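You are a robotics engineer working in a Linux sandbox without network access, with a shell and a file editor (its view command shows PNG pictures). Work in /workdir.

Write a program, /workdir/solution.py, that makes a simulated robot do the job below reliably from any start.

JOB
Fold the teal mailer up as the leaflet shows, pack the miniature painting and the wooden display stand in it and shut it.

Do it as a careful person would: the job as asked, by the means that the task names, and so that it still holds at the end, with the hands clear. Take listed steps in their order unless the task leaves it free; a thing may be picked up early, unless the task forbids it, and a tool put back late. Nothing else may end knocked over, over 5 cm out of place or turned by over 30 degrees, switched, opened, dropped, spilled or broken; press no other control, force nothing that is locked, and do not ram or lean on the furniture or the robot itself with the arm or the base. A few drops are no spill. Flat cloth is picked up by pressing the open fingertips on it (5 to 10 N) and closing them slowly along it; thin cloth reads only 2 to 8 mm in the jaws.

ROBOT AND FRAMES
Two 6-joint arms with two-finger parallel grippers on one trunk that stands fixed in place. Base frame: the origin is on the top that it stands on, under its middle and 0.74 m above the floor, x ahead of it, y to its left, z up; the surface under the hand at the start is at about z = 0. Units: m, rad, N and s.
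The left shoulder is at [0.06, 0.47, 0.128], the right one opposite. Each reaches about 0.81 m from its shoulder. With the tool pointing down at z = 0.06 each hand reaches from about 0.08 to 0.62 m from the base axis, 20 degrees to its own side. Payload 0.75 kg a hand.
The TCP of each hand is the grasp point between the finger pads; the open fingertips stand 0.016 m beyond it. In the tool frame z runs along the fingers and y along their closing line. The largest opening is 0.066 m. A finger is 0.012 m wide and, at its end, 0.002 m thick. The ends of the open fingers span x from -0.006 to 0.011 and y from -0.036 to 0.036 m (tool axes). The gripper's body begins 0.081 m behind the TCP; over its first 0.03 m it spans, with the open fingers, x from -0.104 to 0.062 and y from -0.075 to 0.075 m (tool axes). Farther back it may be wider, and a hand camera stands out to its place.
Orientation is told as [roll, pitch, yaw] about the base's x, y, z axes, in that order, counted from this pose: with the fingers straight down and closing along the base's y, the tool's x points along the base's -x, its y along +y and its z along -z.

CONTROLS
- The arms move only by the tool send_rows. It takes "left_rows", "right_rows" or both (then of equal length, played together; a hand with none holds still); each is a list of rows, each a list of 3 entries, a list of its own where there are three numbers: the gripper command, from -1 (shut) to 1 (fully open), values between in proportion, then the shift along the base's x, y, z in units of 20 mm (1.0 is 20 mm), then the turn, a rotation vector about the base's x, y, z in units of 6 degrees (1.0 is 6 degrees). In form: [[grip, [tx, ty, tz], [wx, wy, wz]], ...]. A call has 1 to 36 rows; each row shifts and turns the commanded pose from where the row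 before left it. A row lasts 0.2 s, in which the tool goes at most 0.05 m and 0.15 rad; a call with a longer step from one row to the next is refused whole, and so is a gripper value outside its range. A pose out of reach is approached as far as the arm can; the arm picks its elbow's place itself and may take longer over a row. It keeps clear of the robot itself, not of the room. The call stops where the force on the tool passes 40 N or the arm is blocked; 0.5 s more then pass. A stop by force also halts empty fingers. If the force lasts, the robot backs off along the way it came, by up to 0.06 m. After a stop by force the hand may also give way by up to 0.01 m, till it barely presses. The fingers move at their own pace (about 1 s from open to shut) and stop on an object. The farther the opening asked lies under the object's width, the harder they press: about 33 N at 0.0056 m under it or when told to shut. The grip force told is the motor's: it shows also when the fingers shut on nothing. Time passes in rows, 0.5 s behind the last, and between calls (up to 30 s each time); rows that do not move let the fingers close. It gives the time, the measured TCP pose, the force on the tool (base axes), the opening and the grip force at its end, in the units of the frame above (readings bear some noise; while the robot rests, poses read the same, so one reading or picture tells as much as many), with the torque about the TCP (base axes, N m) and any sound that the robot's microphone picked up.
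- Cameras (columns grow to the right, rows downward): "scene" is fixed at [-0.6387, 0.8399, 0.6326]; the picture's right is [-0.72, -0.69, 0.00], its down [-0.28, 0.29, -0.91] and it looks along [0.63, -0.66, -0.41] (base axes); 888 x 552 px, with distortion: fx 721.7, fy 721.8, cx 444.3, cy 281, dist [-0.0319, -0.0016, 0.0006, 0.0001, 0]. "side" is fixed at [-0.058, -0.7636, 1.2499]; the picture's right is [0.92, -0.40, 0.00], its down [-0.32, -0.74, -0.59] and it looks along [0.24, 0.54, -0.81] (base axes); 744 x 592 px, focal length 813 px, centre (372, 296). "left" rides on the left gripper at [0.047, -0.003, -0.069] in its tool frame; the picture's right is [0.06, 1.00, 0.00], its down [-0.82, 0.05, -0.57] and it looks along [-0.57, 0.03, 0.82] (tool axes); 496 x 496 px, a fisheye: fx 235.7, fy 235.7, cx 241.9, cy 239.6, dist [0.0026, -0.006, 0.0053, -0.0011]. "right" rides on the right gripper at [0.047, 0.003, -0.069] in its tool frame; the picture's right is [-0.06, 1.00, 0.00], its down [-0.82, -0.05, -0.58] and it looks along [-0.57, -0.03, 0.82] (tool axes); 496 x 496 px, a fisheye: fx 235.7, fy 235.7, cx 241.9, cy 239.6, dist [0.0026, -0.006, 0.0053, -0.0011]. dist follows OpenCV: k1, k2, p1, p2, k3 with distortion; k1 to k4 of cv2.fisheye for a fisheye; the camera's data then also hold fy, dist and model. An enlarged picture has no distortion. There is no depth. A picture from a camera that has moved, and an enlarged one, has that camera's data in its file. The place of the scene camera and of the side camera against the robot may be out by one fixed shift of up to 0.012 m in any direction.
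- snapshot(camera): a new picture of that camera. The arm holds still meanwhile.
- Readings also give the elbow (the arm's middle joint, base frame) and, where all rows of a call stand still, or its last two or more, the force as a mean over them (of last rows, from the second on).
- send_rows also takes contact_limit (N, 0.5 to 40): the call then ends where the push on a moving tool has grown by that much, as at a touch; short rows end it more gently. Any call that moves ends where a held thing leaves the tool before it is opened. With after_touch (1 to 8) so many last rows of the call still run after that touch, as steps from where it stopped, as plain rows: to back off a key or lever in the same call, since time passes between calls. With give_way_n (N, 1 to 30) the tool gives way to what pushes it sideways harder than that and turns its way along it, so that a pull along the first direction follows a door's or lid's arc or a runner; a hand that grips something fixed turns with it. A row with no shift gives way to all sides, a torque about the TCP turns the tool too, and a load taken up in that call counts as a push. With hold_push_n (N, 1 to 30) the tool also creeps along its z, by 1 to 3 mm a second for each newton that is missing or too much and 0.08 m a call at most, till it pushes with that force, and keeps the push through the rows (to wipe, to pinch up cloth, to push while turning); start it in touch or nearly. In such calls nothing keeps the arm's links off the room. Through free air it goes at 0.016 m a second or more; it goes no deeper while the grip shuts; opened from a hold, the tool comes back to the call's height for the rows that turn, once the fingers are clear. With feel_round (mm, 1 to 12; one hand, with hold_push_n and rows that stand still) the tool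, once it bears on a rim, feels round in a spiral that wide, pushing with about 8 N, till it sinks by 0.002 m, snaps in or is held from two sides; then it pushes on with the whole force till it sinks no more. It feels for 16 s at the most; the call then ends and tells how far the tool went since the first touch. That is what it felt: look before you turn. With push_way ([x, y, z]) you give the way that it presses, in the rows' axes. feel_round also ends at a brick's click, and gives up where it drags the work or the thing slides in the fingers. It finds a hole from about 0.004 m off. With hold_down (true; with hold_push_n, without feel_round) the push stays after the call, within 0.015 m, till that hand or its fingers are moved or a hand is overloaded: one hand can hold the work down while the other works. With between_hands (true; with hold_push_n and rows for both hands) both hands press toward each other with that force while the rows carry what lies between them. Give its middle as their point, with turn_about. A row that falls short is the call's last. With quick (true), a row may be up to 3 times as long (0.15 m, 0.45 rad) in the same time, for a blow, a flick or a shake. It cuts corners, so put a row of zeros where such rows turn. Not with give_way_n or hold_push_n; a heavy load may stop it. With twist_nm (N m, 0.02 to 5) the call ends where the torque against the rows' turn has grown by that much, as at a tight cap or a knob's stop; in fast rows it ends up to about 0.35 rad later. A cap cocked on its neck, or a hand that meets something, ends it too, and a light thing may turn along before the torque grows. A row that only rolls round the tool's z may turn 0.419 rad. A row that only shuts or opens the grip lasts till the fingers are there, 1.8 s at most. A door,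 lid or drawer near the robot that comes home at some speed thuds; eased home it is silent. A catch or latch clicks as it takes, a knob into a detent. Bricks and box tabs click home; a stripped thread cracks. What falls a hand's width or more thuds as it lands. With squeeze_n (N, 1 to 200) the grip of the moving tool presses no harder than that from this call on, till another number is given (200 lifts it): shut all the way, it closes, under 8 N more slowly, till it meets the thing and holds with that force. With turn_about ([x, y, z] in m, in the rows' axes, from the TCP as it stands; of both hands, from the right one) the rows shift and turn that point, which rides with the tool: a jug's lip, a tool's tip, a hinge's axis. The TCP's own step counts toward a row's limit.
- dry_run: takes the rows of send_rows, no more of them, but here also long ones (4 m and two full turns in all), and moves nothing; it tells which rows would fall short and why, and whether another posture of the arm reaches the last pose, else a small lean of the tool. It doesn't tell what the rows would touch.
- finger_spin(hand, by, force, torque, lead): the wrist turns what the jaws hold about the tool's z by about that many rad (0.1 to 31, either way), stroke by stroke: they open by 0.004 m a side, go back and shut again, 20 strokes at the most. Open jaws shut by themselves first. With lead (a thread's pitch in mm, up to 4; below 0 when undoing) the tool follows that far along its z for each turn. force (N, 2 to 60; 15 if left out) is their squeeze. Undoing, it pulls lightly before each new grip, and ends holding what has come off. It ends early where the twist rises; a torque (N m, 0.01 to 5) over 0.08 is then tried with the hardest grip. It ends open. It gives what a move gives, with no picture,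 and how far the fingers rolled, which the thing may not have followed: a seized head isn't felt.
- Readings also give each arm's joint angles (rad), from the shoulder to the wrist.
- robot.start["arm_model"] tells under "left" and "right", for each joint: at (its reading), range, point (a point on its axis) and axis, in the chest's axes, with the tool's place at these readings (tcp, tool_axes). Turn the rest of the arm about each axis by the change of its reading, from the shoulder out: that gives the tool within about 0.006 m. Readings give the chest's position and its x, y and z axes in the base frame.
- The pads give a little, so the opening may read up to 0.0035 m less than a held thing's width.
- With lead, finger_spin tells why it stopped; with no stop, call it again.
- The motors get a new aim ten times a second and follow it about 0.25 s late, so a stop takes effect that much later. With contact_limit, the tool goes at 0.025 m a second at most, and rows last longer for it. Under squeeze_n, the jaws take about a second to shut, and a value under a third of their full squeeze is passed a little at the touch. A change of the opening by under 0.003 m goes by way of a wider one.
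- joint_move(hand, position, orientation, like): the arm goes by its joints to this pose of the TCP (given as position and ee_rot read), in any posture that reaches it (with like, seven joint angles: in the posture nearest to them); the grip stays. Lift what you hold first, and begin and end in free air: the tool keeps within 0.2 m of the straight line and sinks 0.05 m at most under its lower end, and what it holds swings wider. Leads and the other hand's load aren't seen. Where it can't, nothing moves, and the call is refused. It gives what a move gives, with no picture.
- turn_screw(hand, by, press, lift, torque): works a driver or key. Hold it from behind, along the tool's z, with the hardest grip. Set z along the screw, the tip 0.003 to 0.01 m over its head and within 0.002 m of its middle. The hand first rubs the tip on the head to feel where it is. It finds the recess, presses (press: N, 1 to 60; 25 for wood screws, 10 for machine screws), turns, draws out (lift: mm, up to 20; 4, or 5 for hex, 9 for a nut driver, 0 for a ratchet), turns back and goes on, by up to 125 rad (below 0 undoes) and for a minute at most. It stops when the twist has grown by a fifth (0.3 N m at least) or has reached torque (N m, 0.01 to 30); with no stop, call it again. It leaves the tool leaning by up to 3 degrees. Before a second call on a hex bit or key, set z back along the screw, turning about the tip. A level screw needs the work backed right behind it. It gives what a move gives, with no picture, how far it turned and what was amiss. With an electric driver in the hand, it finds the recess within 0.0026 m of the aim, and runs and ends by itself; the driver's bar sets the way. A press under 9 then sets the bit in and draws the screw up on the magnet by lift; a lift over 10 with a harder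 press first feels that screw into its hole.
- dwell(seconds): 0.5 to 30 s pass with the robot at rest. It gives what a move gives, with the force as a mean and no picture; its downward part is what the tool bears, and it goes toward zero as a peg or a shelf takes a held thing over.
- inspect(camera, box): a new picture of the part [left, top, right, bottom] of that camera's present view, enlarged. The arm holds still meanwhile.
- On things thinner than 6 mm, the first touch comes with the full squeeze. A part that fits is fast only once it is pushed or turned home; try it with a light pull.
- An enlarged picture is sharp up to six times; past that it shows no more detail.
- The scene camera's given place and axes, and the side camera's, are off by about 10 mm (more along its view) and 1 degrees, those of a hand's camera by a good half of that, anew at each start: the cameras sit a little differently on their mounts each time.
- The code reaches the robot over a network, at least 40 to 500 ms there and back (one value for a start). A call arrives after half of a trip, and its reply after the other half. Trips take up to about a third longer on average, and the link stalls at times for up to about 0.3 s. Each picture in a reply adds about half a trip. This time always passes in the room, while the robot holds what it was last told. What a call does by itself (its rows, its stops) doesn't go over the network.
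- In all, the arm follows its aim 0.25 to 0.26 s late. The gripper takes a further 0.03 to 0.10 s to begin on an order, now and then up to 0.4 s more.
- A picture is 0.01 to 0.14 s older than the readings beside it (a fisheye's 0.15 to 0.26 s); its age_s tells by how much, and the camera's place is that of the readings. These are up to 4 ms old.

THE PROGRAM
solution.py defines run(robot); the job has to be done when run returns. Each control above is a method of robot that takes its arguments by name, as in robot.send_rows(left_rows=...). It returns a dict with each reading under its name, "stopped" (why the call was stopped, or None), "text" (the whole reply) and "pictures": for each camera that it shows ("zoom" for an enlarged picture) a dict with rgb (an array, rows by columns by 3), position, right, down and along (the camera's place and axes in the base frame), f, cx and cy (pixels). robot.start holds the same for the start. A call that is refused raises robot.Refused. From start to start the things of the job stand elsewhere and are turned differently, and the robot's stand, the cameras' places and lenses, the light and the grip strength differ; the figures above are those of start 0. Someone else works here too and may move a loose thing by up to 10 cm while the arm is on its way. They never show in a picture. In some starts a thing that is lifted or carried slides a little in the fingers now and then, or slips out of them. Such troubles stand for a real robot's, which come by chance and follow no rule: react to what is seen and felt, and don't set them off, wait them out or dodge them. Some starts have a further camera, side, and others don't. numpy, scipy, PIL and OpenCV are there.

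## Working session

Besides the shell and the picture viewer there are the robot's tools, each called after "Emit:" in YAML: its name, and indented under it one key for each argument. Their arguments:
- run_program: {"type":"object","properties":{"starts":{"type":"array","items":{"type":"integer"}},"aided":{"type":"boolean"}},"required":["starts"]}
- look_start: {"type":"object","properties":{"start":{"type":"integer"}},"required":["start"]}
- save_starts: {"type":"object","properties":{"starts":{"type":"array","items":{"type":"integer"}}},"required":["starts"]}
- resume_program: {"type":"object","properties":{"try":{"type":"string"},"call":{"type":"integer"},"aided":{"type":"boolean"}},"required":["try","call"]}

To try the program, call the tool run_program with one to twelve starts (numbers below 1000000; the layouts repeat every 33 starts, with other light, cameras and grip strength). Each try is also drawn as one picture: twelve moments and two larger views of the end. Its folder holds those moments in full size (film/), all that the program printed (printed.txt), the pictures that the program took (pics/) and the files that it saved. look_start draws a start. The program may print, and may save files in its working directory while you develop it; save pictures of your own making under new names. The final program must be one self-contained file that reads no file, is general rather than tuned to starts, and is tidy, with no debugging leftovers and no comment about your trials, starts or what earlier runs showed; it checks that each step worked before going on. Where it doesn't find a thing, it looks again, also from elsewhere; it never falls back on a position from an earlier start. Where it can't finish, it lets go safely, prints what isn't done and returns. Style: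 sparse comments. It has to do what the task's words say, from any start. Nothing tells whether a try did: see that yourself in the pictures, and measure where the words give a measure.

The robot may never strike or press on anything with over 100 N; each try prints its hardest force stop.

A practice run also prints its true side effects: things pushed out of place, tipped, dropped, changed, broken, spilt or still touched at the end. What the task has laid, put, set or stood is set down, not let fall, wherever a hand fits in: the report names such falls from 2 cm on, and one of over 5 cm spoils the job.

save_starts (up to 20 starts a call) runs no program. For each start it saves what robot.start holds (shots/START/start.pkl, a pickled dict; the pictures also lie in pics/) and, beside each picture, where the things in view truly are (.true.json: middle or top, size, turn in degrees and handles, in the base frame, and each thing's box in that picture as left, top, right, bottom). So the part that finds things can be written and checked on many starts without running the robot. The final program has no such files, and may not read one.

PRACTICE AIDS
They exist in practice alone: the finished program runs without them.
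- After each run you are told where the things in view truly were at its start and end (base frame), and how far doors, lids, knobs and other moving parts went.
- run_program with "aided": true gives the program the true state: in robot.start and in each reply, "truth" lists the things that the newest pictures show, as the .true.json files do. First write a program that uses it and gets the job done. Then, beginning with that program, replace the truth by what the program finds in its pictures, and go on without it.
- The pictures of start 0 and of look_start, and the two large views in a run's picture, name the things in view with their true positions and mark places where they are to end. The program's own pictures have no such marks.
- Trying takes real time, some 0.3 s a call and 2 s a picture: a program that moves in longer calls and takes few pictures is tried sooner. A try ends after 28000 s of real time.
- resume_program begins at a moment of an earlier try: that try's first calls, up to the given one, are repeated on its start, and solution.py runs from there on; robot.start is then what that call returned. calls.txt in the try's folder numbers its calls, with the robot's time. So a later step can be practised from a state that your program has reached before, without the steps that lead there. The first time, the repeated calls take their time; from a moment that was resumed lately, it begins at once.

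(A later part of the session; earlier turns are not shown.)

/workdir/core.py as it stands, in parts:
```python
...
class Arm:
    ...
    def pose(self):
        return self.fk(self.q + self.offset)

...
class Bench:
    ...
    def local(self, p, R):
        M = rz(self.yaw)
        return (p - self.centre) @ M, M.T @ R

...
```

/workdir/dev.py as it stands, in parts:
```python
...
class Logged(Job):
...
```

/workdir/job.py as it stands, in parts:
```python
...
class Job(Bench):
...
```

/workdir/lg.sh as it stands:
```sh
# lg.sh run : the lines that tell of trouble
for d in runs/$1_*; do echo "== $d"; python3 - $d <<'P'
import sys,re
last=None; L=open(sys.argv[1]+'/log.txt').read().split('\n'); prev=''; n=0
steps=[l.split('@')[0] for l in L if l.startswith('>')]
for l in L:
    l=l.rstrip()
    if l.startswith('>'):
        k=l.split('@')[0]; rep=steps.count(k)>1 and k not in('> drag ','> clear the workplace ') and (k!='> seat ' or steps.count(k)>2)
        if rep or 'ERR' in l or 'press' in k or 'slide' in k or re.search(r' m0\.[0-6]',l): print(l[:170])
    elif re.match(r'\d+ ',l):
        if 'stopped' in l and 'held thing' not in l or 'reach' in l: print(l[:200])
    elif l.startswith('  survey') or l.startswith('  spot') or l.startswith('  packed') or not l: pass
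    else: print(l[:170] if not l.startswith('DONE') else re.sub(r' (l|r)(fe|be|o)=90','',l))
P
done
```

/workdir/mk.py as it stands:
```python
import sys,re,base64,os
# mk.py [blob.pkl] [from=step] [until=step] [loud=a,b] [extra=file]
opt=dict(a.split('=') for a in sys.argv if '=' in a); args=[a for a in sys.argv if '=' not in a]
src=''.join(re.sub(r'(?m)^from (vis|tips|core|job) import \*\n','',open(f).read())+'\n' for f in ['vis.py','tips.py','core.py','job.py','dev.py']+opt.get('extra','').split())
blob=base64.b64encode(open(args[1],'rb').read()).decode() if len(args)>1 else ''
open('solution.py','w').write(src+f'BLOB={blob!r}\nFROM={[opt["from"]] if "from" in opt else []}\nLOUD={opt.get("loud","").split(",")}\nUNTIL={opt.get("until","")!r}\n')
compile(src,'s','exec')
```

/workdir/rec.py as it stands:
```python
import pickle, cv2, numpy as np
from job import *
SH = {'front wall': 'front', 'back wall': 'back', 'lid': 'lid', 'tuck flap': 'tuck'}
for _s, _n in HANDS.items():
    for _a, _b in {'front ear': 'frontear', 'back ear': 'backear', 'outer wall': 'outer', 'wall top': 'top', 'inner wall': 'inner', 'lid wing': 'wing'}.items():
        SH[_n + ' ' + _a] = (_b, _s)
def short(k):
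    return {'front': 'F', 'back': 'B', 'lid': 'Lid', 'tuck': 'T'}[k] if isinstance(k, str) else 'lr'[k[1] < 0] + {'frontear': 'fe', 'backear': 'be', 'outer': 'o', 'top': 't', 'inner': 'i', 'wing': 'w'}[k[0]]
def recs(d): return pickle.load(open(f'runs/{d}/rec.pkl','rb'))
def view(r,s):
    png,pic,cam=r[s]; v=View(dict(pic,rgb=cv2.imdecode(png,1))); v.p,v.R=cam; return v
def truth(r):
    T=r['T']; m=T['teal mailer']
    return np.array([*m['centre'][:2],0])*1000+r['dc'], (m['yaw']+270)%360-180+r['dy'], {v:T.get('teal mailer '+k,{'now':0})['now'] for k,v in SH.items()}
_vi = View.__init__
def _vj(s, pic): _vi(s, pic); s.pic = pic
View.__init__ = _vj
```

```bash
cd /workdir && cut -c1-200 runs/091_start109/log.txt | head -90
```

```text
cal 24 [158.   3.  -3.] [-6.8  3.8  0.3] sights [2.3 0.5] [2.8 0.2]
  survey painting [434. 264. -21.] [-11.   9.  -3.]
  survey display stand [ 146. -337. -123.] [-2.  4.  3.]
> clear the workplace @36 M=158,3,2,-3,t0   
> pry up the left wing @54 lw=22 M=159,-1,2,-4,t0   
61 L[205 125 23] e[143 14 -127] F[3 -2 -1] w26.7 lw=26 M=159,-2,2,-5,t0 stopped in row 6 (right hand): the force on the tool passed its limit at 40
Backing off: a hand was stopped on its way.
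> lift the lid @70 lw=23   
71 R[-13 -11 72] e[-2 -1 -1] F[0 -3 1] w0.0  
72 R[-11 0 11] e[0 1 0] F[0 1 1] w0.0  
73 R[-12 -1 2] e[0 -1 -1] F[1 0 19] w0.0  
74 R[-12 -1 2] e[0 -1 0] F[0 0 27] w0.0  
75 L[218 183 55] e[0 2 -3] F[-4 1 0] w34.5  
76 L[201 146 25] e[-1 -2 1] F[1 0 1] w34.5  
77 L[205 125 23] e[141 14 -127] F[3 -2 -1] w28.6 lw=25 M=159,-3,2,-6,t0 stopped in row 5 (right hand): the force on the tool passed its limit at 40
Backing off: a hand was stopped on its way.
78 L[205 126 28] e[0 1 5] F[2 -1 -3] w51.5 lw=23 
79 L[240 194 96] e[3 1 7] F[0 0 -3] w51.5  
80 R[-12 -1 3] e[0 0 0] F[0 -2 -1] w22.9  
81 R[-11 -11 108] e[0 5 6] F[0 2 -2] w22.9  
> lift the lid @86    
> lift the lid @102 B=34 lw=27   
> drag @118 B=30 M=217,18,2,2,t0   
119 R[106 -58 96] e[-1 -1 0] F[-3 -4 0] w0.0 Lid=-1 
120 R[107 -45 35] e[0 1 0] F[1 0 1] w0.0  
121 R[112 -45 6] e[-1 0 -1] F[0 0 1] w0.0 M=227,18,34,1,t28 
122 L[-125 110 94] e[-1 2 -2] F[-1 0 2] w65.8 B=25 lfe=-2 M=222,16,27,3,t22 
123 L[-85 66 73] e[2 0 -1] F[1 3 2] w65.8  
124 L[-86 64 74] e[1 -2 0] F[0 2 2] w2.2 F=4 B=28 Lid=0 M=224,16,30,3,t25 
125 R[112 -57 75] e[0 1 -1] F[1 1 -3] w0.0 B=27 M=223,15,30,3,t25 
126 L[-91 64 33] e[-2 -2 2] F[-2 -1 3] w2.1 F=47 M=217,14,5,2,t3 
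127 L[-90 64 33] e[-1 -2 2] F[-1 -3 0] w2.2 F=49 B=28 M=247,8,5,-3,t2 
128 L[-96 65 25] e[-2 -1 -1] F[-1 -1 1] w42.9 F=23 B=29 M=251,8,2,-3,t0 
129 L[-122 98 51] e[-1 -2 2] F[-1 -2 -3] w42.9  
> raise the front wall @134    
> fold up the back wall @151 B=72 Lid=1 lfe=-1 lw=25 rw=-1 M=250,8,2,-3,t0   
> fold up the front wall @171 F=88 lfe=-19 rfe=-19 M=251,7,2,-3,t0   
> fold in the left ears @200 F=79 B=65 lfe=76 lbe=78   
> fold in the right ears @229 F=76 B=64 Lid=0 lfe=70 rfe=78 rbe=79 M=251,10,2,-2,t0   
> raise the left wall @244 F=87 lfe=83 lo=44 lt=1 li=1 ro=1 M=251,11,2,-2,t0   
245 R[118 -164 113] e[-2 -1 -2] F[-3 -1 2] w39.5  
246 R[108 -81 91] e[-1 1 0] F[-3 -2 1] w39.5  
247 R[110 -80 90] e[1 2 -1] F[-3 -1 1] w1.8 M=252,11,2,-2,t0 
248 R[89 -82 98] e[1 0 0] F[4 2 -2] w1.8 B=78 Lid=1 ro=0 M=253,8,2,-2,t0 
249 R[89 -83 98] e[1 -1 0] F[4 4 7] w1.8  
250 R[89 -83 98] e[1 -1 0] F[4 3 8] w1.8  
251 L[-2 245 79] e[0 0 2] F[0 0 3] w0.0  
252 L[-1 224 67] e[-1 1 -1] F[-1 3 -1] w0.0  
253 L[1 127 101] e[-1 -2 0] F[-2 5 0] w61.2 B=77 Lid=2 lfe=90 lbe=91 lo=90 lt=9 li=7 
254 R[67 -85 100] e[3 -3 0] F[4 3 12] w1.8 B=88 Lid=7 lbe=90 lt=8 lw=14 M=253,7,2,-2,t0 
255 L[3 105 87] e[1 -1 1] F[0 2 5] w55.2 lt=32 li=14 lw=17 
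256 L[3 94 64] e[1 2 -2] F[-2 5 3] w47.9 F=85 lt=72 li=11 lw=21 M=252,6,2,-2,t0 
257 L[2 91 57] e[1 2 -1] F[-2 4 2] w44.4 B=89 lt=91 li=10 
258 L[2 91 48] e[1 1 0] F[-1 3 4] w40.2 F=86 lt=99 li=22 
259 dwell Lid=6 li=21
260 L[0 92 27] e[0 0 0] F[-2 1 2] w36.6 B=90 li=50 
261 L[0 94 16] e[0 -1 1] F[0 -2 3] w32.0 li=60 
262 L[0 101 19] e[0 -4 5] F[1 -6 0] w8.3 lt=70 li=110 
263 L[0 101 18] e[0 -4 5] F[3 -9 18] w8.4 lt=76 li=104 
264 L[1 103 15] e[1 0 1] F[-1 2 -1] w12.8 lt=82 li=98 M=252,7,2,-2,t0  heard: click, click
265 L[-17 104 92] e[1 0 0] F[1 0 -2] w29.6  
266 R[63 -196 137] e[2 0 0] F[4 2 -3] w36.4 Lid=1 M=251,7,2,-3,t0 
> roll in the left wall @271   {lt: -36} 
> seat @282 lt=92 li=88 M=250,7,2,-3,t0  {lt: -10, li: 10} 
> raise the right wall @297 B=87 rfe=83 rbe=89 ro=45 rt=1 ri=1 M=250,7,2,-2,t0  {lt: -10, li: 10, rbe: -6} 
312 R[2 -96 18] e[2 -1 3] F[1 1 -1] w34.5 F=87 lt=91 rfe=90 rbe=90 ro=90 rt=99 ri=55 M=252,6,2,-3,t0 stopped in row 3 (right hand): the held thing left the tool; the commanded pose is now the measured
313 L[-68 60 46] e[1 -2 0] F[-3 16 30] w2.3 R[4 -96 17] e[4 -2 2] F[2 0 3] w29.6 ri=58 M=253,5,2,-2,t0 
> roll in the right wall @323 F=88 lt=94 li=86 rt=80 ri=100 M=258,10,2,-2,t0  {lt: -13, li: 12} 
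326 R[ 0 -102 66] e[0 0 0] F[-2 -1 15] w0.3 rt=90 ri=90  heard: click, click
> seat @334 rt=92 ri=87 M=258,9,2,-2,t0  {lt: -12, li: 12, rt: -11, ri: 11} 
  survey painting [434. 264. -21.] [-11.   9.  -3.]
  spot painting [434. 264. -21.] [-10.   8.  -1.]
  spot painting [434. 264. -21.] [-10.   8.  -1.]
351 L[1 301 45] e[1 1 0] F[-2 3 0] w0.0  stopped in row 6 (left hand): the held thing left the tool; the commanded p
Backing off: a hand was stopped on its way.
> pack the painting @358   {lt: -12, li: 12, rt: -11, ri: 11} 
359 L[112 348 250] e[0 1 0] F[-4 1 -3] w65.8 R[-54 -345 252] e[1 1 2] F[-2 -2 -3] w65.5  
  survey painting [345. 291. -22.] [-9.  6. -2.]
363 R[-81 -273 290] e[0 -1 0] F[2 1 2] w65.5  
365 L[80 284 115] e[1 0 1] F[3 -1 0] w65.8  
  spot painting [345. 291. -22.] [-10.   7.   0.]
368 L[77 285 63] e[-1 0 -1] F[0 -1 1] w65.8  
  spot painting [345. 291. -22.] [-10.   7.   0.]
371 L[78 285 28] e[0 0 0] F[1 -1 2] w65.8  
372 L[79 286 5] e[0 1 1] F[0 0 1] w65.8  
373 L[78 286 4] e[0 1 0] F[-2 0 4] w54.2  
374 L[78 287 32] e[-1 1 0] F[0 0 -4] w54.2  
375 L[2 300 46] e[2 0 1] F[2 -1 -1] w54.2  
376 L[0 300 45] e[0 0 0] F[-2 3 -1] w54.2  
377 L[1 109 92] e[1 74 -3] F[1 -4 1] w0.0  stopped in row 13 (left hand): the held thing left the tool; the commanded 
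```

```bash
cd /workdir && bash lg.sh 091
```

```text
== runs/091_start109
cal 24 [158.   3.  -3.] [-6.8  3.8  0.3] sights [2.3 0.5] [2.8 0.2]
61 L[205 125 23] e[143 14 -127] F[3 -2 -1] w26.7 lw=26 M=159,-2,2,-5,t0 stopped in row 6 (right hand): the force on the tool passed its limit at 40
Backing off: a hand was stopped on its way.
> lift the lid @70 lw=23
77 L[205 125 23] e[141 14 -127] F[3 -2 -1] w28.6 lw=25 M=159,-3,2,-6,t0 stopped in row 5 (right hand): the force on the tool passed its limit at 40
Backing off: a hand was stopped on its way.
> lift the lid @86
> lift the lid @102 B=34 lw=27
Backing off: a hand was stopped on its way.
> pack the painting @358   {lt: -12, li: 12, rt: -11, ri: 11}
Backing off: a hand was stopped on its way.
> pack the painting @384   {lt: -12, li: 12, rt: -11, ri: 11}
> pack the painting @415 Lid=0 lw=24 M=261,13,2,-3,t0  {lt: -12, li: 12, rt: -12, ri: 11}
Backing off: the fingers missed the display stand.
> pack the display stand @438   {lt: -12, li: 12, rt: -12, ri: 11}
> pack the display stand @470   {lt: -12, li: 12, rt: -12, ri: 11}
DONE 1156.9 F=88 B=89 Lid=93 T=86 lt=95 li=85 lw=89 rt=94 ri=85 rw=89 M=262,22,2,-1,t0
== runs/091_start196
cal 24 [217.  20.  17.] [ 1.9 -1.7 -0.2] sights [1.2 0.3] [0.7 0.4]
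  aside painting [369. 312.  47.] [240.  34.   0.]
DONE 1042.0 F=87 B=88 Lid=94 T=85 lt=95 li=85 lw=89 rt=94 ri=85 rw=89 M=253,42,2,-2,t0
== runs/091_start235
cal 24 [150.  -6.  14.] [ 4.3  0.  -0.3] sights [0.1 0.3] [0.5 0.1]
  drawn display stand [ 287. -458.  -96.]
DONE 1084.8 F=88 B=90 Lid=92 T=88 lt=95 li=85 lw=88 rt=92 ri=88 rw=89 M=245,11,2,-4,t0
== runs/091_start241
cal 24 [158.   3.  -3.] [-7.1  3.8  0.3] sights [2.2 0.6] [2.3 0.1]
> raise the left wall @224 F=79 B=62 lfe=79 lbe=80 lo=0 rfe=68 M=250,5,2,-2,t0
> raise the left wall @239
> raise the right wall @297 F=87 Lid=-1 lt=95 li=85 rfe=77 rw=2 M=247,21,2,-1,t0  {lt: -14, li: 13}
> raise the right wall @312   {lt: -13, li: 13, rfe: -4, rbe: -5}
486 R[3 8 129] e[59 -2 55] F[-2 -2 4] w66.1 B=91 Lid=21 T=116 lt=95 M=247,22,2,2,t0 stopped in row 3 (right hand): the force on the tool passed its limit at 43
Backing off: a hand was stopped on its way.
> tuck the lid in @495 Lid=16 T=68 M=250,4,2,2,t0  {lt: -13, li: 13, rt: -12, ri: 12}
> tuck the lid in @515   {lt: -13, li: 13, rt: -12, ri: 12}
DONE 1149.6 F=87 B=91 Lid=91 T=89 lt=94 li=85 lw=89 rt=93 ri=86 rw=89 M=250,4,2,2,t0
== runs/091_start247
cal 25 [205. -46.  29.] [ 8.5  0.8 -0.1] sights [2.5 0.4] [3.3 0.5]
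  aside display stand [ 213. -342.  177.] [240.  14.   0.]
242 L[-26 219 17] e[-1 6 -2] F[-1 -1 2] w39.8 F=67 M=230,8,16,-7,t12 stopped in row 3 (left hand): the force on the tool passed its limit at 40
Backing off: a hand was stopped on its way.
> raise the left wall @251 F=73 B=65 M=228,8,2,-7,t0
> raise the left wall @266
> tuck the lid in @504 B=91 Lid=52 T=54 M=238,25,2,-8,t0  {lt: -13, li: 13, rt: -9, ri: 8}
> tuck the lid in @524   {lt: -13, li: 14, rt: -9, ri: 8}
DONE 1283.0 F=87 B=90 Lid=92 T=88 lt=95 li=84 lw=89 rt=90 ri=90 rw=89 M=239,26,2,-8,t0
== runs/091_start250
cal 24 [140.  33.   7.] [ 6.4 -1.6 -0.4] sights [1.1 0.3] [0.8 0.5]
DONE 1030.9 F=87 B=91 Lid=91 T=89 lt=95 li=85 lw=88 rt=94 ri=85 rw=89 M=240,50,2,0,t0
```

```bash
cd /workdir && cut -c1-220 runs/091_start109/log.txt | sed -n 90,150p; ls runs/091_start109; cat runs/091_start109/printed.txt | tail -30 | cut -c1-400
```

```text
377 L[1 109 92] e[1 74 -3] F[1 -4 1] w0.0  stopped in row 13 (left hand): the held thing left the tool; the commanded 
Backing off: a hand was stopped on its way.
378 L[0 109 93] e[-1 0 1] F[0 -1 -2] w22.6  
379 L[-20 107 198] e[0 0 8] F[0 -1 -2] w22.6  
> pack the painting @384   {lt: -12, li: 12, rt: -11, ri: 11} 
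  survey painting [264. 190.  -1.] [-9.  2. -5.]
  spot painting [264. 190.  -1.] [-8.  4. -1.]
  spot painting [264. 190.  -1.] [-9.  5. -1.]
  spot painting [258.  45. 178.] [-9.  6.  0.]
  packed painting [-5. 32.] 1 36.93887524834373
> pack the painting @415 Lid=0 lw=24 M=261,13,2,-3,t0  {lt: -12, li: 12, rt: -12, ri: 11} 
  survey display stand [ 146. -337. -123.] [-2.  4.  3.]
Backing off: the fingers missed the display stand.
> pack the display stand @438   {lt: -12, li: 12, rt: -12, ri: 11} 
439 L[100 347 248] e[-1 0 -2] F[-4 1 -3] w66.0 R[-49 -350 250] e[1 0 0] F[-1 -1 -3] w65.8  
443 L[-98 233 292] e[2 0 2] F[1 -1 3] w66.0  
445 R[-34 -331 116] e[-1 1 2] F[1 1 2] w65.8  
448 R[-34 -333 64] e[0 -1 0] F[0 0 2] w65.8  
451 R[-33 -332 28] e[0 0 0] F[-1 -1 2] w65.8  
452 R[-34 -331 3] e[-1 1 -1] F[-1 -1 3] w65.8  
453 R[-34 -331 2] e[-1 0 -2] F[2 2 4] w39.0  
454 R[-35 -331 29] e[0 1 -1] F[1 0 -3] w39.0  
455 R[ 0 -300 44] e[0 0 -1] F[-2 0 -2] w39.0  
456 R[-1 -303 43] e[0 1 -1] F[-1 -2 -2] w39.0  
457 R[ 0 -299 43] e[0 1 -2] F[-1 -2 -1] w39.0  
458 R[-1 -36 94] e[-1 -1 -1] F[-1 -4 -2] w39.0  
459 R[0 -34 28] e[0 1 1] F[0 0 1] w39.0  
460 R[-2 -36 3] e[-2 -1 -2] F[0 0 3] w39.0  
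461 R[-1 -36 3] e[-1 -1 -2] F[0 0 1] w54.4  
462 R[0 -35 100] e[0 0 0] F[0 1 -3] w66.0  
  spot display stand [260. -22. 177.] [-9.  5.  1.]
465 R[ 1 -219 131] e[1 1 1] F[1 4 1] w66.0  
  packed display stand [  1. -35.] 0 -35.085365390336854
> pack the display stand @470   {lt: -12, li: 12, rt: -12, ri: 11} 
> bend the wings @483 lw=53 rw=51  {lt: -12, li: 12, rt: -12, ri: 11} 
> bend the tuck @501 T=55 lt=95 M=260,19,2,-4,t0  {lt: -14, li: 12, rt: -11, ri: 11} 
> crease the right wing @517 Lid=2 lt=94 li=85 rw=89 M=263,23,2,-2,t0  {lt: -13, li: 13, rt: -12, ri: 11} 
> crease the left wing @533 Lid=0 lw=89 rt=94 ri=85 M=262,21,2,-1,t0  {lt: -13, li: 13, rt: -14, ri: 13} 
> tuck the lid in @553 B=89 Lid=93 T=86 lt=95 M=262,22,2,-1,t0  {lt: -13, li: 13, rt: -14, ri: 13} 
DONE 1156.9 F=88 B=89 Lid=93 T=86 lfe=90 lbe=90 lo=90 lt=95 li=85 lw=89 rfe=90 rbe=90 ro=90 rt=94 ri=85 rw=89 M=262,22,2,-1,t0
calls.txt
film
film.png
log.txt
pics
printed.txt
rec.pkl
s102.pkl
s118.pkl
s134.pkl
s151.pkl
s171.pkl
s200.pkl
s229.pkl
s24.pkl
s244.pkl
s271.pkl
s282.pkl
s297.pkl
s323.pkl
s334.pkl
s358.pkl
s36.pkl
s384.pkl
s415.pkl
s438.pkl
s470.pkl
s483.pkl
s501.pkl
s517.pkl
s533.pkl
s54.pkl
s553.pkl
s70.pkl
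s86.pkl
solution.py
```

```bash
cd /workdir && grep -l "slipped\|pack the painting.*\n.*pack the painting" runs/*/log.txt | head; for d in runs/08[3-9]_* runs/09*; do if [ -f $d/log.txt ]; then n=$(grep -c "^> pack" $d/log.txt); if [ "$n" -gt 2 ]; then echo $d $n; fi; fi; done; sed -n 345,385p runs/091_start109/calls.txt | cut -c1-200
```

```text
runs/083_start192 3
runs/084_start227 3
runs/091_start109 5
345 760.7 s dwell
346 760.9 s snapshot
347 762.8 s send_rows
348 764.4 s send_rows
349 766.0 s send_rows
350 767.3 s send_rows
351 769.6 s send_rows
352 770.8 s send_rows
353 772.6 s send_rows
354 777.6 s send_rows
355 778.7 s dwell
356 778.9 s snapshot
357 779.2 s snapshot
358 782.3 s snapshot
359 784.8 s send_rows
360 785.9 s dwell
361 786.1 s snapshot
362 786.4 s snapshot
363 790.4 s send_rows
364 790.6 s dry_run
365 794.7 s send_rows
366 795.9 s dwell
367 796.0 s snapshot
368 797.9 s send_rows
369 799.1 s dwell
370 799.2 s snapshot
371 801.1 s send_rows
372 802.8 s send_rows
373 804.3 s send_rows
374 805.6 s send_rows
375 806.9 s send_rows
376 808.4 s send_rows
377 811.5 s send_rows
378 812.8 s send_rows
379 814.7 s send_rows
380 819.1 s send_rows
381 820.2 s dwell
382 820.3 s snapshot
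383 820.6 s snapshot
384 823.5 s snapshot
385 826.0 s send_rowsgrep: warning: stray \ before n
```

```bash
cd /workdir && for d in runs/0[6-9]*; do if [ -f $d/log.txt ]; then n=$(grep -c "^> pack" $d/log.txt); if [ "$n" -gt 2 ]; then echo "== $d $n"; awk '/^> seat/{s=NR} {a[NR]=$0} END{for(i=s+1;i<=NR;i++){ if (a[i] ~ /^> bend the wings/) break; if (a[i] ~ /stopped|Backing|^> /) print substr(a[i],1,150)}}' $d/log.txt; fi; fi; done; ls runs | wc -l; for d in runs/0[6-9]*; do grep -l "^> pack" $d/log.txt 2>/dev/null; done | wc -l
```

```text
== runs/078_start21 3
> clear the workplace @46    
> clear the workplace @57    
> pry up the left wing @76 lw=22 M=167,63,2,22,t0   
> lift the lid @92 B=36 Lid=1 lw=31 M=167,61,2,21,t0   
> drag @110    
> drag @122    
> raise the front wall @138 F=23 B=34 Lid=0 rw=1 M=250,18,2,0,t0   
> fold up the back wall @155 B=70 Lid=1 lw=30 M=250,19,2,0,t0   
> fold up the front wall @174 F=89 lfe=-23 rfe=-23 M=250,18,2,0,t0   
> fold in the left ears @203 F=81 B=63 lfe=81 lbe=81 lw=29 M=254,11,2,-3,t0   
> fold in the right ears @232 F=82 B=62 Lid=0 rfe=76 rbe=78 M=253,13,2,-3,t0   
> raise the left wall @247 F=88 lfe=84 lo=44 lt=1 li=1 ro=1 M=254,13,2,-2,t0   
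> lock the left wall @274 F=86 B=91 Lid=1 lfe=90 lbe=90 lo=90 lt=80 li=99 lw=24 ro=0 M=256,11,2,-3,t0  {li: 6} 
> raise the right wall @289 F=88 B=84 rfe=84 rbe=89 ro=44 rt=1 ri=1 M=259,9,2,-3,t0  {li: 6, rfe: -8, rbe: -10} 
> lock the right wall @314 lt=82 li=97 M=265,11,2,-4,t0  {li: 7} 
> pack the painting @333 Lid=0  {li: 7} 
> pack the painting @364   {li: 7} 
> pack the display stand @395 M=266,13,2,-4,t0  {li: 7} 
== runs/080_start112 3
> clear the workplace @52 M=159,15,2,-3,t0   
> clear the workplace @63    
> pry up the left wing @82 lw=22 M=161,10,2,-4,t0   
> lift the lid @98 B=36 lw=30 M=162,9,2,-5,t0   
> drag @115 B=32 lw=29 M=241,14,2,-6,t0   
> raise the front wall @131 F=23 B=34 rw=1 M=245,17,2,-6,t0   
> fold up the back wall @148 B=70 Lid=1   
> fold up the front wall @167 F=88 B=69 lfe=-16 rfe=-16 M=246,18,2,-6,t0   
> fold in the left ears @193 F=82 B=61 lfe=77 lbe=78 M=245,17,2,-6,t0   
> fold in the right ears @221 Lid=0 rfe=79 rbe=80 M=244,16,2,-6,t0   
> raise the left wall @236 F=88 lfe=84 lo=44 lt=1 li=1 ro=1 M=243,13,2,-5,t0  {lfe: -8} 
> roll in the left wall @263 Lid=1 li=98 ro=0 M=240,12,2,-6,t0  {lt: -25, li: 7} 
> raise the right wall @278 F=87 B=87 rfe=84 rbe=84 ro=45 rt=1 ri=1 M=244,10,2,-6,t0  {rfe: -7} 
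> roll in the right wall @303 lt=82 ri=98 M=242,15,2,-7,t0   
> pack the painting @322    
> pack the painting @353    
> pack the display stand @384 M=242,10,2,-7,t0   
== runs/081_start132 6
309 L[270 283 184] e[-43 1 70] F[-3 1 3] w65.9  stopped in row 12 (left hand): the force on the tool passed its limit at 40
a hand was stopped on its way
> pack the painting @316   {lt: -9, li: 9, rt: -9, ri: 8} 
323 L[269 277 188] e[-47 -4 74] F[-6 0 0] w65.9  stopped in row 13 (left hand): the force on the tool passed its limit at 45
a hand was stopped on its way
> pack the painting @330   {lt: -9, li: 9, rt: -9, ri: 9} 
337 L[269 286 185] e[-43 5 71] F[2 -1 6] w65.9  stopped in row 12 (left hand): the force on the tool passed its limit at 40
a hand was stopped on its way
339 L[267 286 220] e[-9 -2 -24] F[1 0 1] w65.9  stopped in row 4 (left hand): the force on the tool passed its limit at 41 
> pack the painting @344   {lt: -9, li: 9, rt: -9, ri: 9} 
351 L[267 281 189] e[-49 0 75] F[1 -1 5] w65.9  stopped in row 12 (left hand): the force on the tool passed its limit at 59
a hand was stopped on its way
353 L[265 280 209] e[-9 -3 -40] F[6 -2 3] w65.9  stopped in row 3 (left hand): the force on the tool passed its limit at 40 
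> pack the painting @358   {lt: -9, li: 9, rt: -9, ri: 9} 
365 L[266 277 188] e[-47 -4 74] F[-2 0 5] w65.9  stopped in row 13 (left hand): the force on the tool passed its limit at 56
a hand was stopped on its way
367 L[264 279 215] e[-9 -1 -33] F[0 0 2] w65.9  stopped in row 4 (left hand): the force on the tool passed its limit at 41 
> pack the painting @372   {lt: -9, li: 9, rt: -9, ri: 9} 
379 L[268 285 189] e[-47 4 75] F[-4 2 4] w65.9  stopped in row 12 (left hand): the force on the tool passed its limit at 40
a hand was stopped on its way
> pack the painting @386   {lt: -9, li: 9, rt: -9, ri: 9} 
== runs/081_start144 3
> pack the painting @348   {lt: -12, li: 12, rt: -12, ri: 12} 
> pack the painting @379   {lt: -12, li: 12, rt: -12, ri: 12} 
> pack the display stand @411 M=233,50,2,-3,t0  {lt: -12, li: 12, rt: -12, ri: 12} 
== runs/081_start146 3
343 L[0 105 91] e[0 70 -4] F[2 -5 1] w0.4  stopped in row 13 (left hand): the held thing left the tool; the commanded 
a hand was stopped on its way
> pack the painting @350   {lt: -13, li: 13, rt: -12, ri: 12} 
> pack the painting @381   {lt: -14, li: 13, rt: -12, ri: 12} 
> pack the display stand @412   {lt: -13, li: 13, rt: -12, ri: 12} 
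== runs/083_start192 3
> pack the painting @374 M=240,12,2,-2,t0  {lt: -13, li: 13, rt: -10, ri: 10} 
391 R[-16 -295 44] e[-16 5 -1] F[2 3 -2] w0.0  stopped in row 7 (right hand): the held thing left the tool; the commanded 
a hand was stopped on its way
> pack the display stand @398   {lt: -13, li: 13, rt: -10, ri: 10} 
> pack the display stand @429   {lt: -13, li: 13, rt: -10, ri: 10} 
== runs/084_start227 3
> pack the painting @419   {lt: -12, li: 12, rt: -12, ri: 12} 
> pack the painting @451   {lt: -12, li: 12, rt: -12, ri: 12} 
> pack the display stand @483 M=245,11,2,-4,t0  {lt: -12, li: 12, rt: -12, ri: 12} 
== runs/091_start109 5
351 L[1 301 45] e[1 1 0] F[-2 3 0] w0.0  stopped in row 6 (left hand): the held thing left the tool; the commanded p
Backing off: a hand was stopped on its way.
> pack the painting @358   {lt: -12, li: 12, rt: -11, ri: 11} 
377 L[1 109 92] e[1 74 -3] F[1 -4 1] w0.0  stopped in row 13 (left hand): the held thing left the tool; the commanded 
Backing off: a hand was stopped on its way.
> pack the painting @384   {lt: -12, li: 12, rt: -11, ri: 11} 
> pack the painting @415 Lid=0 lw=24 M=261,13,2,-3,t0  {lt: -12, li: 12, rt: -12, ri: 11} 
Backing off: the fingers missed the display stand.
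> pack the display stand @438   {lt: -12, li: 12, rt: -12, ri: 11} 
> pack the display stand @470   {lt: -12, li: 12, rt: -12, ri: 11} 
176
64
```

```bash
cd /workdir && cat r2.py; ls runs/091_start109/pics | head -5; ls runs/091_start109/pics | grep -E "^(35|38|42|43)"
```

```text
from rec import *
import sys
np.set_printoptions(precision=1, suppress=True, linewidth=200)
def views(r):
    V = []
    for png, pic, p, R in r['views']:
        v = View(dict(pic, rgb=cv2.imdecode(png, 1))); v.p, v.R = p, R; V.append(v)
    return V
def truth(r):
    T = r['T']; m = T['teal mailer']; d = r['d']
    return Mailer(np.array([*m['centre'][:2], 0]) * 1000 + [*d[:2], 0], (m['yaw'] + 270) % 360 - 180 + d[2], {v: T.get('teal mailer ' + k, {'now': 0})['now'] for k, v in SH.items()})
def looks(d): return [r for r in recs(d) if r['kind'] == 'look']
def at(d, call): return min(looks(d), key=lambda r: abs(r['call'] - call))
def crop(v, m, k=3, half=100, marks=True):
    c = v.pixels(m.centre + np.array([[20, 0, 60.]]))[0].round().astype(int)
    im = cv2.copyMakeBorder(v.pic['rgb'], half, half, half, half, 0)[c[1]:c[1] + 2 * half, c[0]:c[0] + 2 * half]
    im = cv2.resize(im, None, fx=k, fy=k, interpolation=cv2.INTER_CUBIC)
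    e = Edges(v, m); d, f = e.find(2.5); ok = f & (abs(d) < 1.5)
    for q, o, en in zip((e.px - c + half + .5) * k - .5, ok, e.ends) if marks else (): cv2.circle(im, tuple(q.round().astype(int)), 1, ((255, 255, 0) if en else (0, 255, 255)) if o else (255, 0, 0) if en else (255, 0, 255), -1)
    return im[::-1, ::-1]
if __name__ == '__main__':
    r = at(sys.argv[1], int(sys.argv[2])); V = views(r); ms = [Mailer(*r['found']), fit(views(r), truth(r), [5, 5, 2] + [0] * len(NAMES), (.01, .01), (6, 4, 3))[0]]
    print(r['name'], r['call'], [round(likeness(V, m)) for m in ms], [round(match(V, m), 2) for m in ms])
    cv2.imwrite('/tmp/a.png', np.vstack([np.hstack([crop(v, m, 3, 80) for m in ms] + [crop(v, ms[0], 3, 80, False)]) for v in V])[..., ::-1])
000_left.json
000_left.png
000_right.json
000_right.png
000_scene.json
357_left.json
357_left.png
358_right.json
358_right.png
359_scene.json
359_scene.png
382_left.json
382_left.png
420_scene.json
420_scene.png
423_left.json
423_left.png
424_right.json
424_right.png
429_left.json
429_left.png
432_left.json
432_left.png
```

```bash
cd /workdir && awk '/^> crease the left/{p=1} p' runs/091_start241/log.txt | cut -c1-170; echo; awk '/^> crease the left/{p=1} p' runs/091_start247/log.txt | cut -c1-170; echo; awk '/^> crease the left/{p=1} p' runs/08*_start245/log.txt | cut -c1-170
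```

```text
> crease the left wing @474 lw=89 rt=93 ri=86 M=253,24,2,2,t0  {lt: -12, li: 13, rt: -12, ri: 12} 
486 R[3 8 129] e[59 -2 55] F[-2 -2 4] w66.1 B=91 Lid=21 T=116 lt=95 M=247,22,2,2,t0 stopped in row 3 (right hand): the force on the tool passed its limit at 43
Backing off: a hand was stopped on its way.
> tuck the lid in @495 Lid=16 T=68 M=250,4,2,2,t0  {lt: -13, li: 13, rt: -12, ri: 12} 
496 L[1 139 112] e[1 0 1] F[1 0 2] w0.0  
497 L[-2 104 76] e[-2 0 0] F[-2 3 0] w0.0  
498 L[-1 103 67] e[-1 -1 -1] F[0 -1 13] w0.0  
499 L[-1 103 66] e[-1 -1 0] F[-1 2 21] w0.0  
500 R[28 -11 235] e[2 0 -2] F[-4 -5 -2] w60.1  
501 R[12 9 194] e[-2 -1 1] F[0 0 2] w60.1  
502 R[10 12 179] e[-3 2 1] F[1 2 2] w57.7 Lid=18 T=75 
503 R[-10 11 137] e[3 1 3] F[0 4 3] w53.7 Lid=37 T=111 
504 R[-24 11 95] e[8 1 3] F[-1 2 5] w50.4 Lid=58 T=124 rw=88 
505 R[-29 12 75] e[3 2 5] F[-2 -1 5] w58.8 Lid=71 T=118 rw=89 
506 R[-42 11 85] e[9 1 3] F[0 -4 3] w65.7 Lid=80 T=97 
507 R[-52 8 70] e[5 -2 -3] F[1 -2 11] w65.6 Lid=91 T=89 
509 R[-56 12 85] e[0 2 -1] F[0 1 -2] w65.9  
510 L[2 152 116] e[2 -2 0] F[3 -4 -1] w0.0 R[-44 -19 149] e[2 0 1] F[1 1 -2] w65.9 lt=94 
> tuck the lid in @515   {lt: -13, li: 13, rt: -12, ri: 12} 
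DONE 1149.6 F=87 B=91 Lid=91 T=89 lfe=90 lbe=90 lo=90 lt=94 li=85 lw=89 rfe=90 rbe=90 ro=90 rt=93 ri=86 rw=89 M=250,4,2,2,t0

> crease the left wing @483 Lid=-1 lw=89 M=234,20,2,-10,t0  {lt: -12, li: 12, rt: -9, ri: 8} 
492 R[-22 10 104] e[10 0 13] F[-2 0 1] w55.8 B=89 Lid=56 T=114 lt=95 li=85 stopped in row 8 (right hand): the held thing left the tool; the commanded 
> tuck the lid in @504 B=91 Lid=52 T=54 M=238,25,2,-8,t0  {lt: -13, li: 13, rt: -9, ri: 8} 
505 L[-1 142 112] e[-1 3 1] F[1 0 2] w0.0  
506 L[-2 103 75] e[-2 -1 -1] F[-3 1 0] w0.0  
507 L[-1 104 67] e[-1 0 -1] F[0 -2 12] w0.0  
508 L[-1 104 67] e[-1 0 0] F[1 0 18] w0.0 M=238,26,2,-8,t0 
509 R[-69 -11 188] e[-2 0 0] F[1 -5 -2] w56.2  
510 R[-53 10 143] e[2 0 0] F[0 0 2] w56.2  
511 R[-42 12 122] e[-1 2 0] F[-1 1 3] w65.3 Lid=53 T=77 
512 R[-29 13 115] e[-3 3 0] F[-3 1 4] w54.8 B=90 Lid=57 T=100 
513 R[-33 13 94] e[0 3 2] F[-4 1 3] w52.8 Lid=69 T=109 M=239,25,2,-8,t0 
514 R[-33 13 73] e[-1 3 2] F[-3 0 2] w56.7 Lid=79 T=106 
515 R[-46 11 84] e[6 1 2] F[0 -4 1] w64.0 Lid=82 T=95 
516 R[-52 9 70] e[4 -1 -3] F[0 -3 15] w63.5 Lid=92 T=88 
517 dwell li=84 M=239,26,2,-8,t0
518 R[-56 12 85] e[0 2 0] F[0 1 -3] w63.8  
519 L[1 154 115] e[1 0 -1] F[-1 0 -4] w0.0 R[-47 -18 149] e[-2 1 1] F[0 1 -2] w63.8  
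> tuck the lid in @524   {lt: -13, li: 14, rt: -9, ri: 8} 
DONE 1283.0 F=87 B=90 Lid=92 T=88 lfe=90 lbe=90 lo=90 lt=95 li=84 lw=89 rfe=90 rbe=90 ro=90 rt=90 ri=90 rw=89 M=239,26,2,-8,t0

> crease the left wing @426 Lid=-1 li=87 lw=89 rt=91 ri=88 M=235,26,2,2,t0  {lt: -11, li: 11, rt: -10, ri: 10} 
438 R[6 8 129] e[62 -2 55] F[0 3 5] w66.2 B=91 Lid=22 T=115 li=86 M=232,24,2,3,t0 stopped in row 3 (right hand): the force on the tool passed its limit at 47
Backing off: a hand was stopped on its way.
> tuck the lid in @447 Lid=18 T=67 M=237,4,2,2,t0  {lt: -12, li: 12, rt: -10, ri: 10} 
448 L[3 140 111] e[3 0 0] F[0 0 2] w0.1  
449 L[-1 105 74] e[-1 1 -2] F[-2 3 1] w0.1  
450 L[-1 104 66] e[-1 0 -1] F[0 -1 12] w0.1  
451 L[-1 104 66] e[-1 0 0] F[1 -1 19] w0.1  
452 R[18 -7 235] e[-2 4 -1] F[-3 -3 -1] w58.9  
453 R[10 10 193] e[0 0 1] F[0 1 2] w58.9  
454 R[8 9 172] e[-1 -1 -3] F[1 2 3] w59.3 Lid=20 T=82 
455 R[-12 8 134] e[2 -2 1] F[1 5 2] w54.1 Lid=39 T=109 
456 R[-25 7 97] e[7 -3 6] F[-2 2 6] w53.0 Lid=57 T=120 
457 R[-28 8 75] e[4 -2 4] F[-2 1 5] w54.1 Lid=74 T=119 
458 R[-44 7 82] e[8 -3 0] F[-1 -4 2] w64.1 Lid=83 T=95 
459 R[-52 5 70] e[5 -5 -3] F[1 -3 16] w63.5 Lid=91 T=89 lt=94 
461 R[-57 7 83] e[-1 -3 -2] F[0 0 -3] w63.7  
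462 L[0 153 117] e[0 0 1] F[3 -2 -1] w0.1 R[-45 -22 146] e[0 -3 -2] F[0 0 -3] w63.7 lt=93 
> tuck the lid in @467   {lt: -12, li: 12, rt: -10, ri: 10} 
DONE 1008.0 F=87 B=91 Lid=91 T=89 lfe=90 lbe=90 lo=90 lt=93 li=86 lw=89 rfe=90 rbe=90 ro=90 rt=91 ri=88 rw=89 M=237,4,2,2,t0
```

```bash
cd /workdir && cat d12.py; for d in runs/08[1-9]_* runs/09*; do if [ -f $d/log.txt ]; then n=$(grep -c "^> tuck" $d/log.txt); if [ "$n" -gt 1 ]; then echo "$d $n $(grep -m1 '^> tuck' $d/log.txt | cut -c1-70)"; fi; fi; done; grep -l "^> tuck" runs/08[1-9]_*/log.txt runs/09*/log.txt | wc -l
```

```text
from dry import *
pose = tuple(map(float, sys.argv[1:4]))
b = Dry(*pose); b.robot = RB(); b.every = 3; b.checking = False; b.park(1, -1); b.checking = True; b.angles = {'back': 27, ('wing', 1): 25}
for st in chain_(b): pass
for w, d in b.log.items():
    if w.split(':')[0] in sys.argv[4:] or len(sys.argv) == 4:
        x = sorted((round(v), k) for k, v in d.items() if v < 5)
        if x: print(w, ' | '.join(f'{v} {k}' for v, k in x[:3]).replace("'", ''))
runs/081_start139 3 > tuck the lid in @458 Lid=40 T=71 lt=94 li=85 lw=89 rw=87 M=247,44,2,
runs/081_start150 2 > tuck the lid in @493   {lt: -12, li: 12, rt: -13, ri: 13} 
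runs/086_start232 4 > tuck the lid in @487 B=87 Lid=94 T=85 lt=95 li=85 rw=89 M=242,40,2,2
runs/086_start245 2 > tuck the lid in @447 Lid=18 T=67 M=237,4,2,2,t0  {lt: -12, li: 12, r
runs/087_start247 2 > tuck the lid in @547   {lt: -12, li: 13, rt: -13, ri: 12} 
runs/091_start241 2 > tuck the lid in @495 Lid=16 T=68 M=250,4,2,2,t0  {lt: -13, li: 13, r
runs/091_start247 2 > tuck the lid in @504 B=91 Lid=52 T=54 M=238,25,2,-8,t0  {lt: -13, li
52
```

```bash
cd /workdir && cat > x2.py <<'E'
_shut = Job.shut_lid
def shut_lid(b):
    go = b.go
    def go2(*a, **k):
        try: go(*a, **k)
        finally:
            if b.count == 1 and b.arms[-1].pose[0][2] < 200 and b.arms[1].pose[0][2] < 90:
                r = b.robot.snapshot(camera='scene'); b.robot.snapshot(camera='right'); print('   LF', b.arms[1].force, b.local(*b.arms[1].pose)[0], b.arms[-1].q)
    b.go = go2
    try: _shut(b)
    finally: del b.go
Logged.shut_lid = shut_lid
E
python3 mk.py loud=again,tuck_the extra=x2.py
```

```text
(no output)
```

Emit:
run_program:
  starts: [241,247]
  aided: true

```text
start 241: the program ran to its end; ended at 993 s after 458 calls; force stops 0; side effects: none; picture: runs/092_start241/film.png
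truly, at the start (base frame, m): teal mailer middle [0.158, 0.003, 0.002], turned -93.0 degrees; miniature painting middle [0.434, 0.265, 0.008], turned -21.0 degrees; teal mailer inside top [0.162, 0.002, 0.003], turned -93.0 degrees; wooden display stand middle [0.146, -0.337, 0.008], turned -123.0 degrees; teal mailer left lid wing middle [0.361, 0.112, 0.002], turned to 0.0 degrees (shut 90.0, open 0.0); teal mailer left back ear middle [0.263, 0.132, 0.002], turned to 0.0 degrees (shut 90.0, open 0.0); teal mailer lid middle [0.352, -0.008, 0.002], turned to -0.0 degrees (shut 90.0, open 0.0); leaflet middle [0.485, -0.361, 0.133], turned -93.0 degrees; blue colour block middle [0.488, 0.17, 0.008], turned -177.0 degrees; orange colour block middle [0.288, -0.29, 0.008], turned -7.0 degrees; teal mailer back wall middle [0.256, -0.003, 0.002], turned to -0.0 degrees (shut 90.0, open 0.0); teal mailer right lid wing middle [0.347, -0.129, 0.002], turned to 0.0 degrees (shut 90.0, open 0.0); teal mailer tuck flap middle [0.445, -0.014, 0.002], turned to -0.0 degrees (shut 90.0, open 0.0); teal mailer left outer wall middle [0.166, 0.142, 0.002], turned to 0.0 degrees (shut 90.0, open 0.0); teal mailer right back ear middle [0.247, -0.137, 0.002], turned to 0.0 degrees (shut 90.0, open 0.0); teal mailer left wall top middle [0.168, 0.177, 0.002], turned to 0.0 degrees (shut 90.0, open 0.0)
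truly, at the end (base frame, m): teal mailer middle [0.258, 0.022, 0.002], turned -95.0 degrees; miniature painting middle [0.263, 0.055, 0.011], turned -5.0 degrees; teal mailer inside top [0.262, 0.021, 0.003], turned -95.0 degrees; wooden display stand middle [0.256, -0.013, 0.011], turned -5.0 degrees; teal mailer left wall top middle [0.268, 0.127, 0.064], turned to 94.9 degrees (shut 90.0, open 0.0); teal mailer left front ear middle [0.23, 0.13, 0.034], turned to 89.6 degrees (shut 90.0, open 0.0); teal mailer right wall top middle [0.248, -0.083, 0.064], turned to 93.0 degrees (shut 90.0, open 0.0); teal mailer left outer wall middle [0.268, 0.13, 0.033], turned to 89.6 degrees (shut 90.0, open 0.0); teal mailer left lid wing middle [0.269, 0.119, 0.039], turned to 89.0 degrees (shut 90.0, open 0.0); teal mailer left inner wall middle [0.268, 0.123, 0.033], turned to 84.4 degrees (shut 90.0, open 0.0); orange colour block middle [0.288, -0.29, 0.008], turned -7.0 degrees; teal mailer left back ear middle [0.305, 0.123, 0.032], turned to 89.6 degrees (shut 90.0, open 0.0); teal mailer right front ear middle [0.21, -0.079, 0.033], turned to 89.6 degrees (shut 90.0, open 0.0); teal mailer right outer wall middle [0.248, -0.086, 0.033], turned to 89.6 degrees (shut 90.0, open 0.0); teal mailer right lid wing middle [0.251, -0.075, 0.039], turned to 89.0 degrees (shut 90.0, open 0.0); teal mailer right inner wall middle [0.249, -0.079, 0.033], turned to 86.3 degrees (shut 90.0, open 0.0)
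truly, parts that move: teal mailer left lid wing turns from 90 (shut) to 0 (open) degrees: 0 at the start, 0 to 150.6 on the way, 89 at the end; teal mailer left back ear turns from 90 (shut) to 0 (open) degrees: 0 at the start, 0 to 136.6 on the way, 89.6 at the end; teal mailer lid turns from 90 (shut) to 0 (open) degrees: -0 at the start, -0.7 to 93.1 on the way, 93 at the end; teal mailer back wall turns from 90 (shut) to 0 (open) degrees: -0 at the start, -0.1 to 130 on the way, 88.7 at the end; teal mailer right lid wing turns from 90 (shut) to 0 (open) degrees: 0 at the start, -1.4 to 153.4 on the way, 89 at the end; teal mailer tuck flap turns from 90 (shut) to 0 (open) degrees: -0 at the start, -0 to 120.5 on the way, 86.3 at the end; teal mailer left outer wall turns from 90 (shut) to 0 (open) degrees: 0 at the start, 0 to 90.4 on the way, 89.6 at the end; teal mailer right back ear turns from 90 (shut) to 0 (open) degrees: 0 at the start, 0 to 139.2 on the way, 89.6 at the end

start 247: the program ran to its end; ended at 1189 s after 502 calls; force stops 0; side effects: none; picture: runs/092_start247/film.png
truly, at the start (base frame, m): teal mailer middle [0.205, -0.046, 0.002], turned -61.0 degrees; miniature painting middle [0.366, 0.301, 0.008], turned -95.0 degrees; teal mailer inside top [0.208, -0.044, 0.003], turned -61.0 degrees; wooden display stand middle [0.193, -0.289, 0.008], turned 165.0 degrees; teal mailer lid middle [0.375, 0.048, 0.002], turned to -0.0 degrees (shut 90.0, open 0.0); teal mailer right outer wall middle [0.273, -0.169, 0.002], turned to 0.0 degrees (shut 90.0, open 0.0); teal mailer left lid wing middle [0.318, 0.154, 0.002], turned to 0.0 degrees (shut 90.0, open 0.0); teal mailer back wall middle [0.291, 0.001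, 0.002], turned to -0.0 degrees (shut 90.0, open 0.0); teal mailer right wall top middle [0.29, -0.199, 0.002], turned to 0.0 degrees (shut 90.0, open 0.0); teal mailer right back ear middle [0.355, -0.117, 0.002], turned to 0.0 degrees (shut 90.0, open 0.0); teal mailer tuck flap middle [0.456, 0.093, 0.002], turned to -0.0 degrees (shut 90.0, open 0.0); teal mailer left back ear middle [0.224, 0.119, 0.002], turned to 0.0 degrees (shut 90.0, open 0.0); teal mailer right front ear middle [0.186, -0.211, 0.002], turned to -0.0 degrees (shut 90.0, open 0.0); teal mailer right inner wall middle [0.306, -0.229, 0.002], turned to 0.0 degrees (shut 90.0, open 0.0); teal mailer front wall middle [0.119, -0.094, 0.002], turned to 0.0 degrees (shut 90.0, open 0.0); teal mailer right lid wing middle [0.435, -0.057, 0.002], turned to 0.0 degrees (shut 90.0, open 0.0)
truly, at the end (base frame, m): teal mailer middle [0.221, 0.014, 0.002], turned -93.0 degrees; miniature painting middle [0.224, 0.05, 0.011], turned -2.0 degrees; teal mailer inside top [0.225, 0.014, 0.003], turned -93.0 degrees; wooden display stand middle [0.214, -0.022, 0.011], turned -2.0 degrees; teal mailer left wall top middle [0.226, 0.12, 0.064], turned to 94.0 degrees (shut 90.0, open 0.0); teal mailer right wall top middle [0.215, -0.091, 0.064], turned to 92.9 degrees (shut 90.0, open 0.0); teal mailer left front ear middle [0.188, 0.122, 0.033], turned to 89.6 degrees (shut 90.0, open 0.0); teal mailer left outer wall middle [0.227, 0.123, 0.033], turned to 89.6 degrees (shut 90.0, open 0.0); teal mailer left lid wing middle [0.225, 0.111, 0.039], turned to 89.9 degrees (shut 90.0, open 0.0); teal mailer left inner wall middle [0.226, 0.116, 0.033], turned to 85.3 degrees (shut 90.0, open 0.0); teal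 mailer right front ear middle [0.177, -0.088, 0.033], turned to 89.6 degrees (shut 90.0, open 0.0); teal mailer right outer wall middle [0.215, -0.094, 0.033], turned to 89.6 degrees (shut 90.0, open 0.0); teal mailer right lid wing middle [0.215, -0.083, 0.039], turned to 89.0 degrees (shut 90.0, open 0.0); teal mailer right inner wall middle [0.215, -0.087, 0.033], turned to 86.4 degrees (shut 90.0, open 0.0); teal mailer left back ear middle [0.262, 0.117, 0.031], turned to 89.6 degrees (shut 90.0, open 0.0); teal mailer right back ear middle [0.251, -0.092, 0.031], turned to 89.6 degrees (shut 90.0, open 0.0)
truly, parts that move: teal mailer lid turns from 90 (shut) to 0 (open) degrees: -0 at the start, -3 to 90.8 on the way, 90.8 at the end; teal mailer right outer wall turns from 90 (shut) to 0 (open) degrees: 0 at the start, -0.1 to 90.4 on the way, 89.6 at the end; teal mailer left lid wing turns from 90 (shut) to 0 (open) degrees: 0 at the start, 0 to 154.3 on the way, 89.9 at the end; teal mailer back wall turns from 90 (shut) to 0 (open) degrees: -0 at the start, -0.1 to 131.1 on the way, 91.2 at the end; teal mailer right wall top turns from 90 (shut) to 0 (open) degrees: 0 at the start, 0 to 99.6 on the way, 92.9 at the end; teal mailer right back ear turns from 90 (shut) to 0 (open) degrees: 0 at the start, 0 to 138.1 on the way, 89.6 at the end; teal mailer tuck flap turns from 90 (shut) to 0 (open) degrees: -0 at the start, -0 to 119 on the way, 88.8 at the end; teal mailer left back ear turns from 90 (shut) to 0 (open) degrees: 0 at the start, 0 to 140.4 on the way, 89.6 at the end
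```

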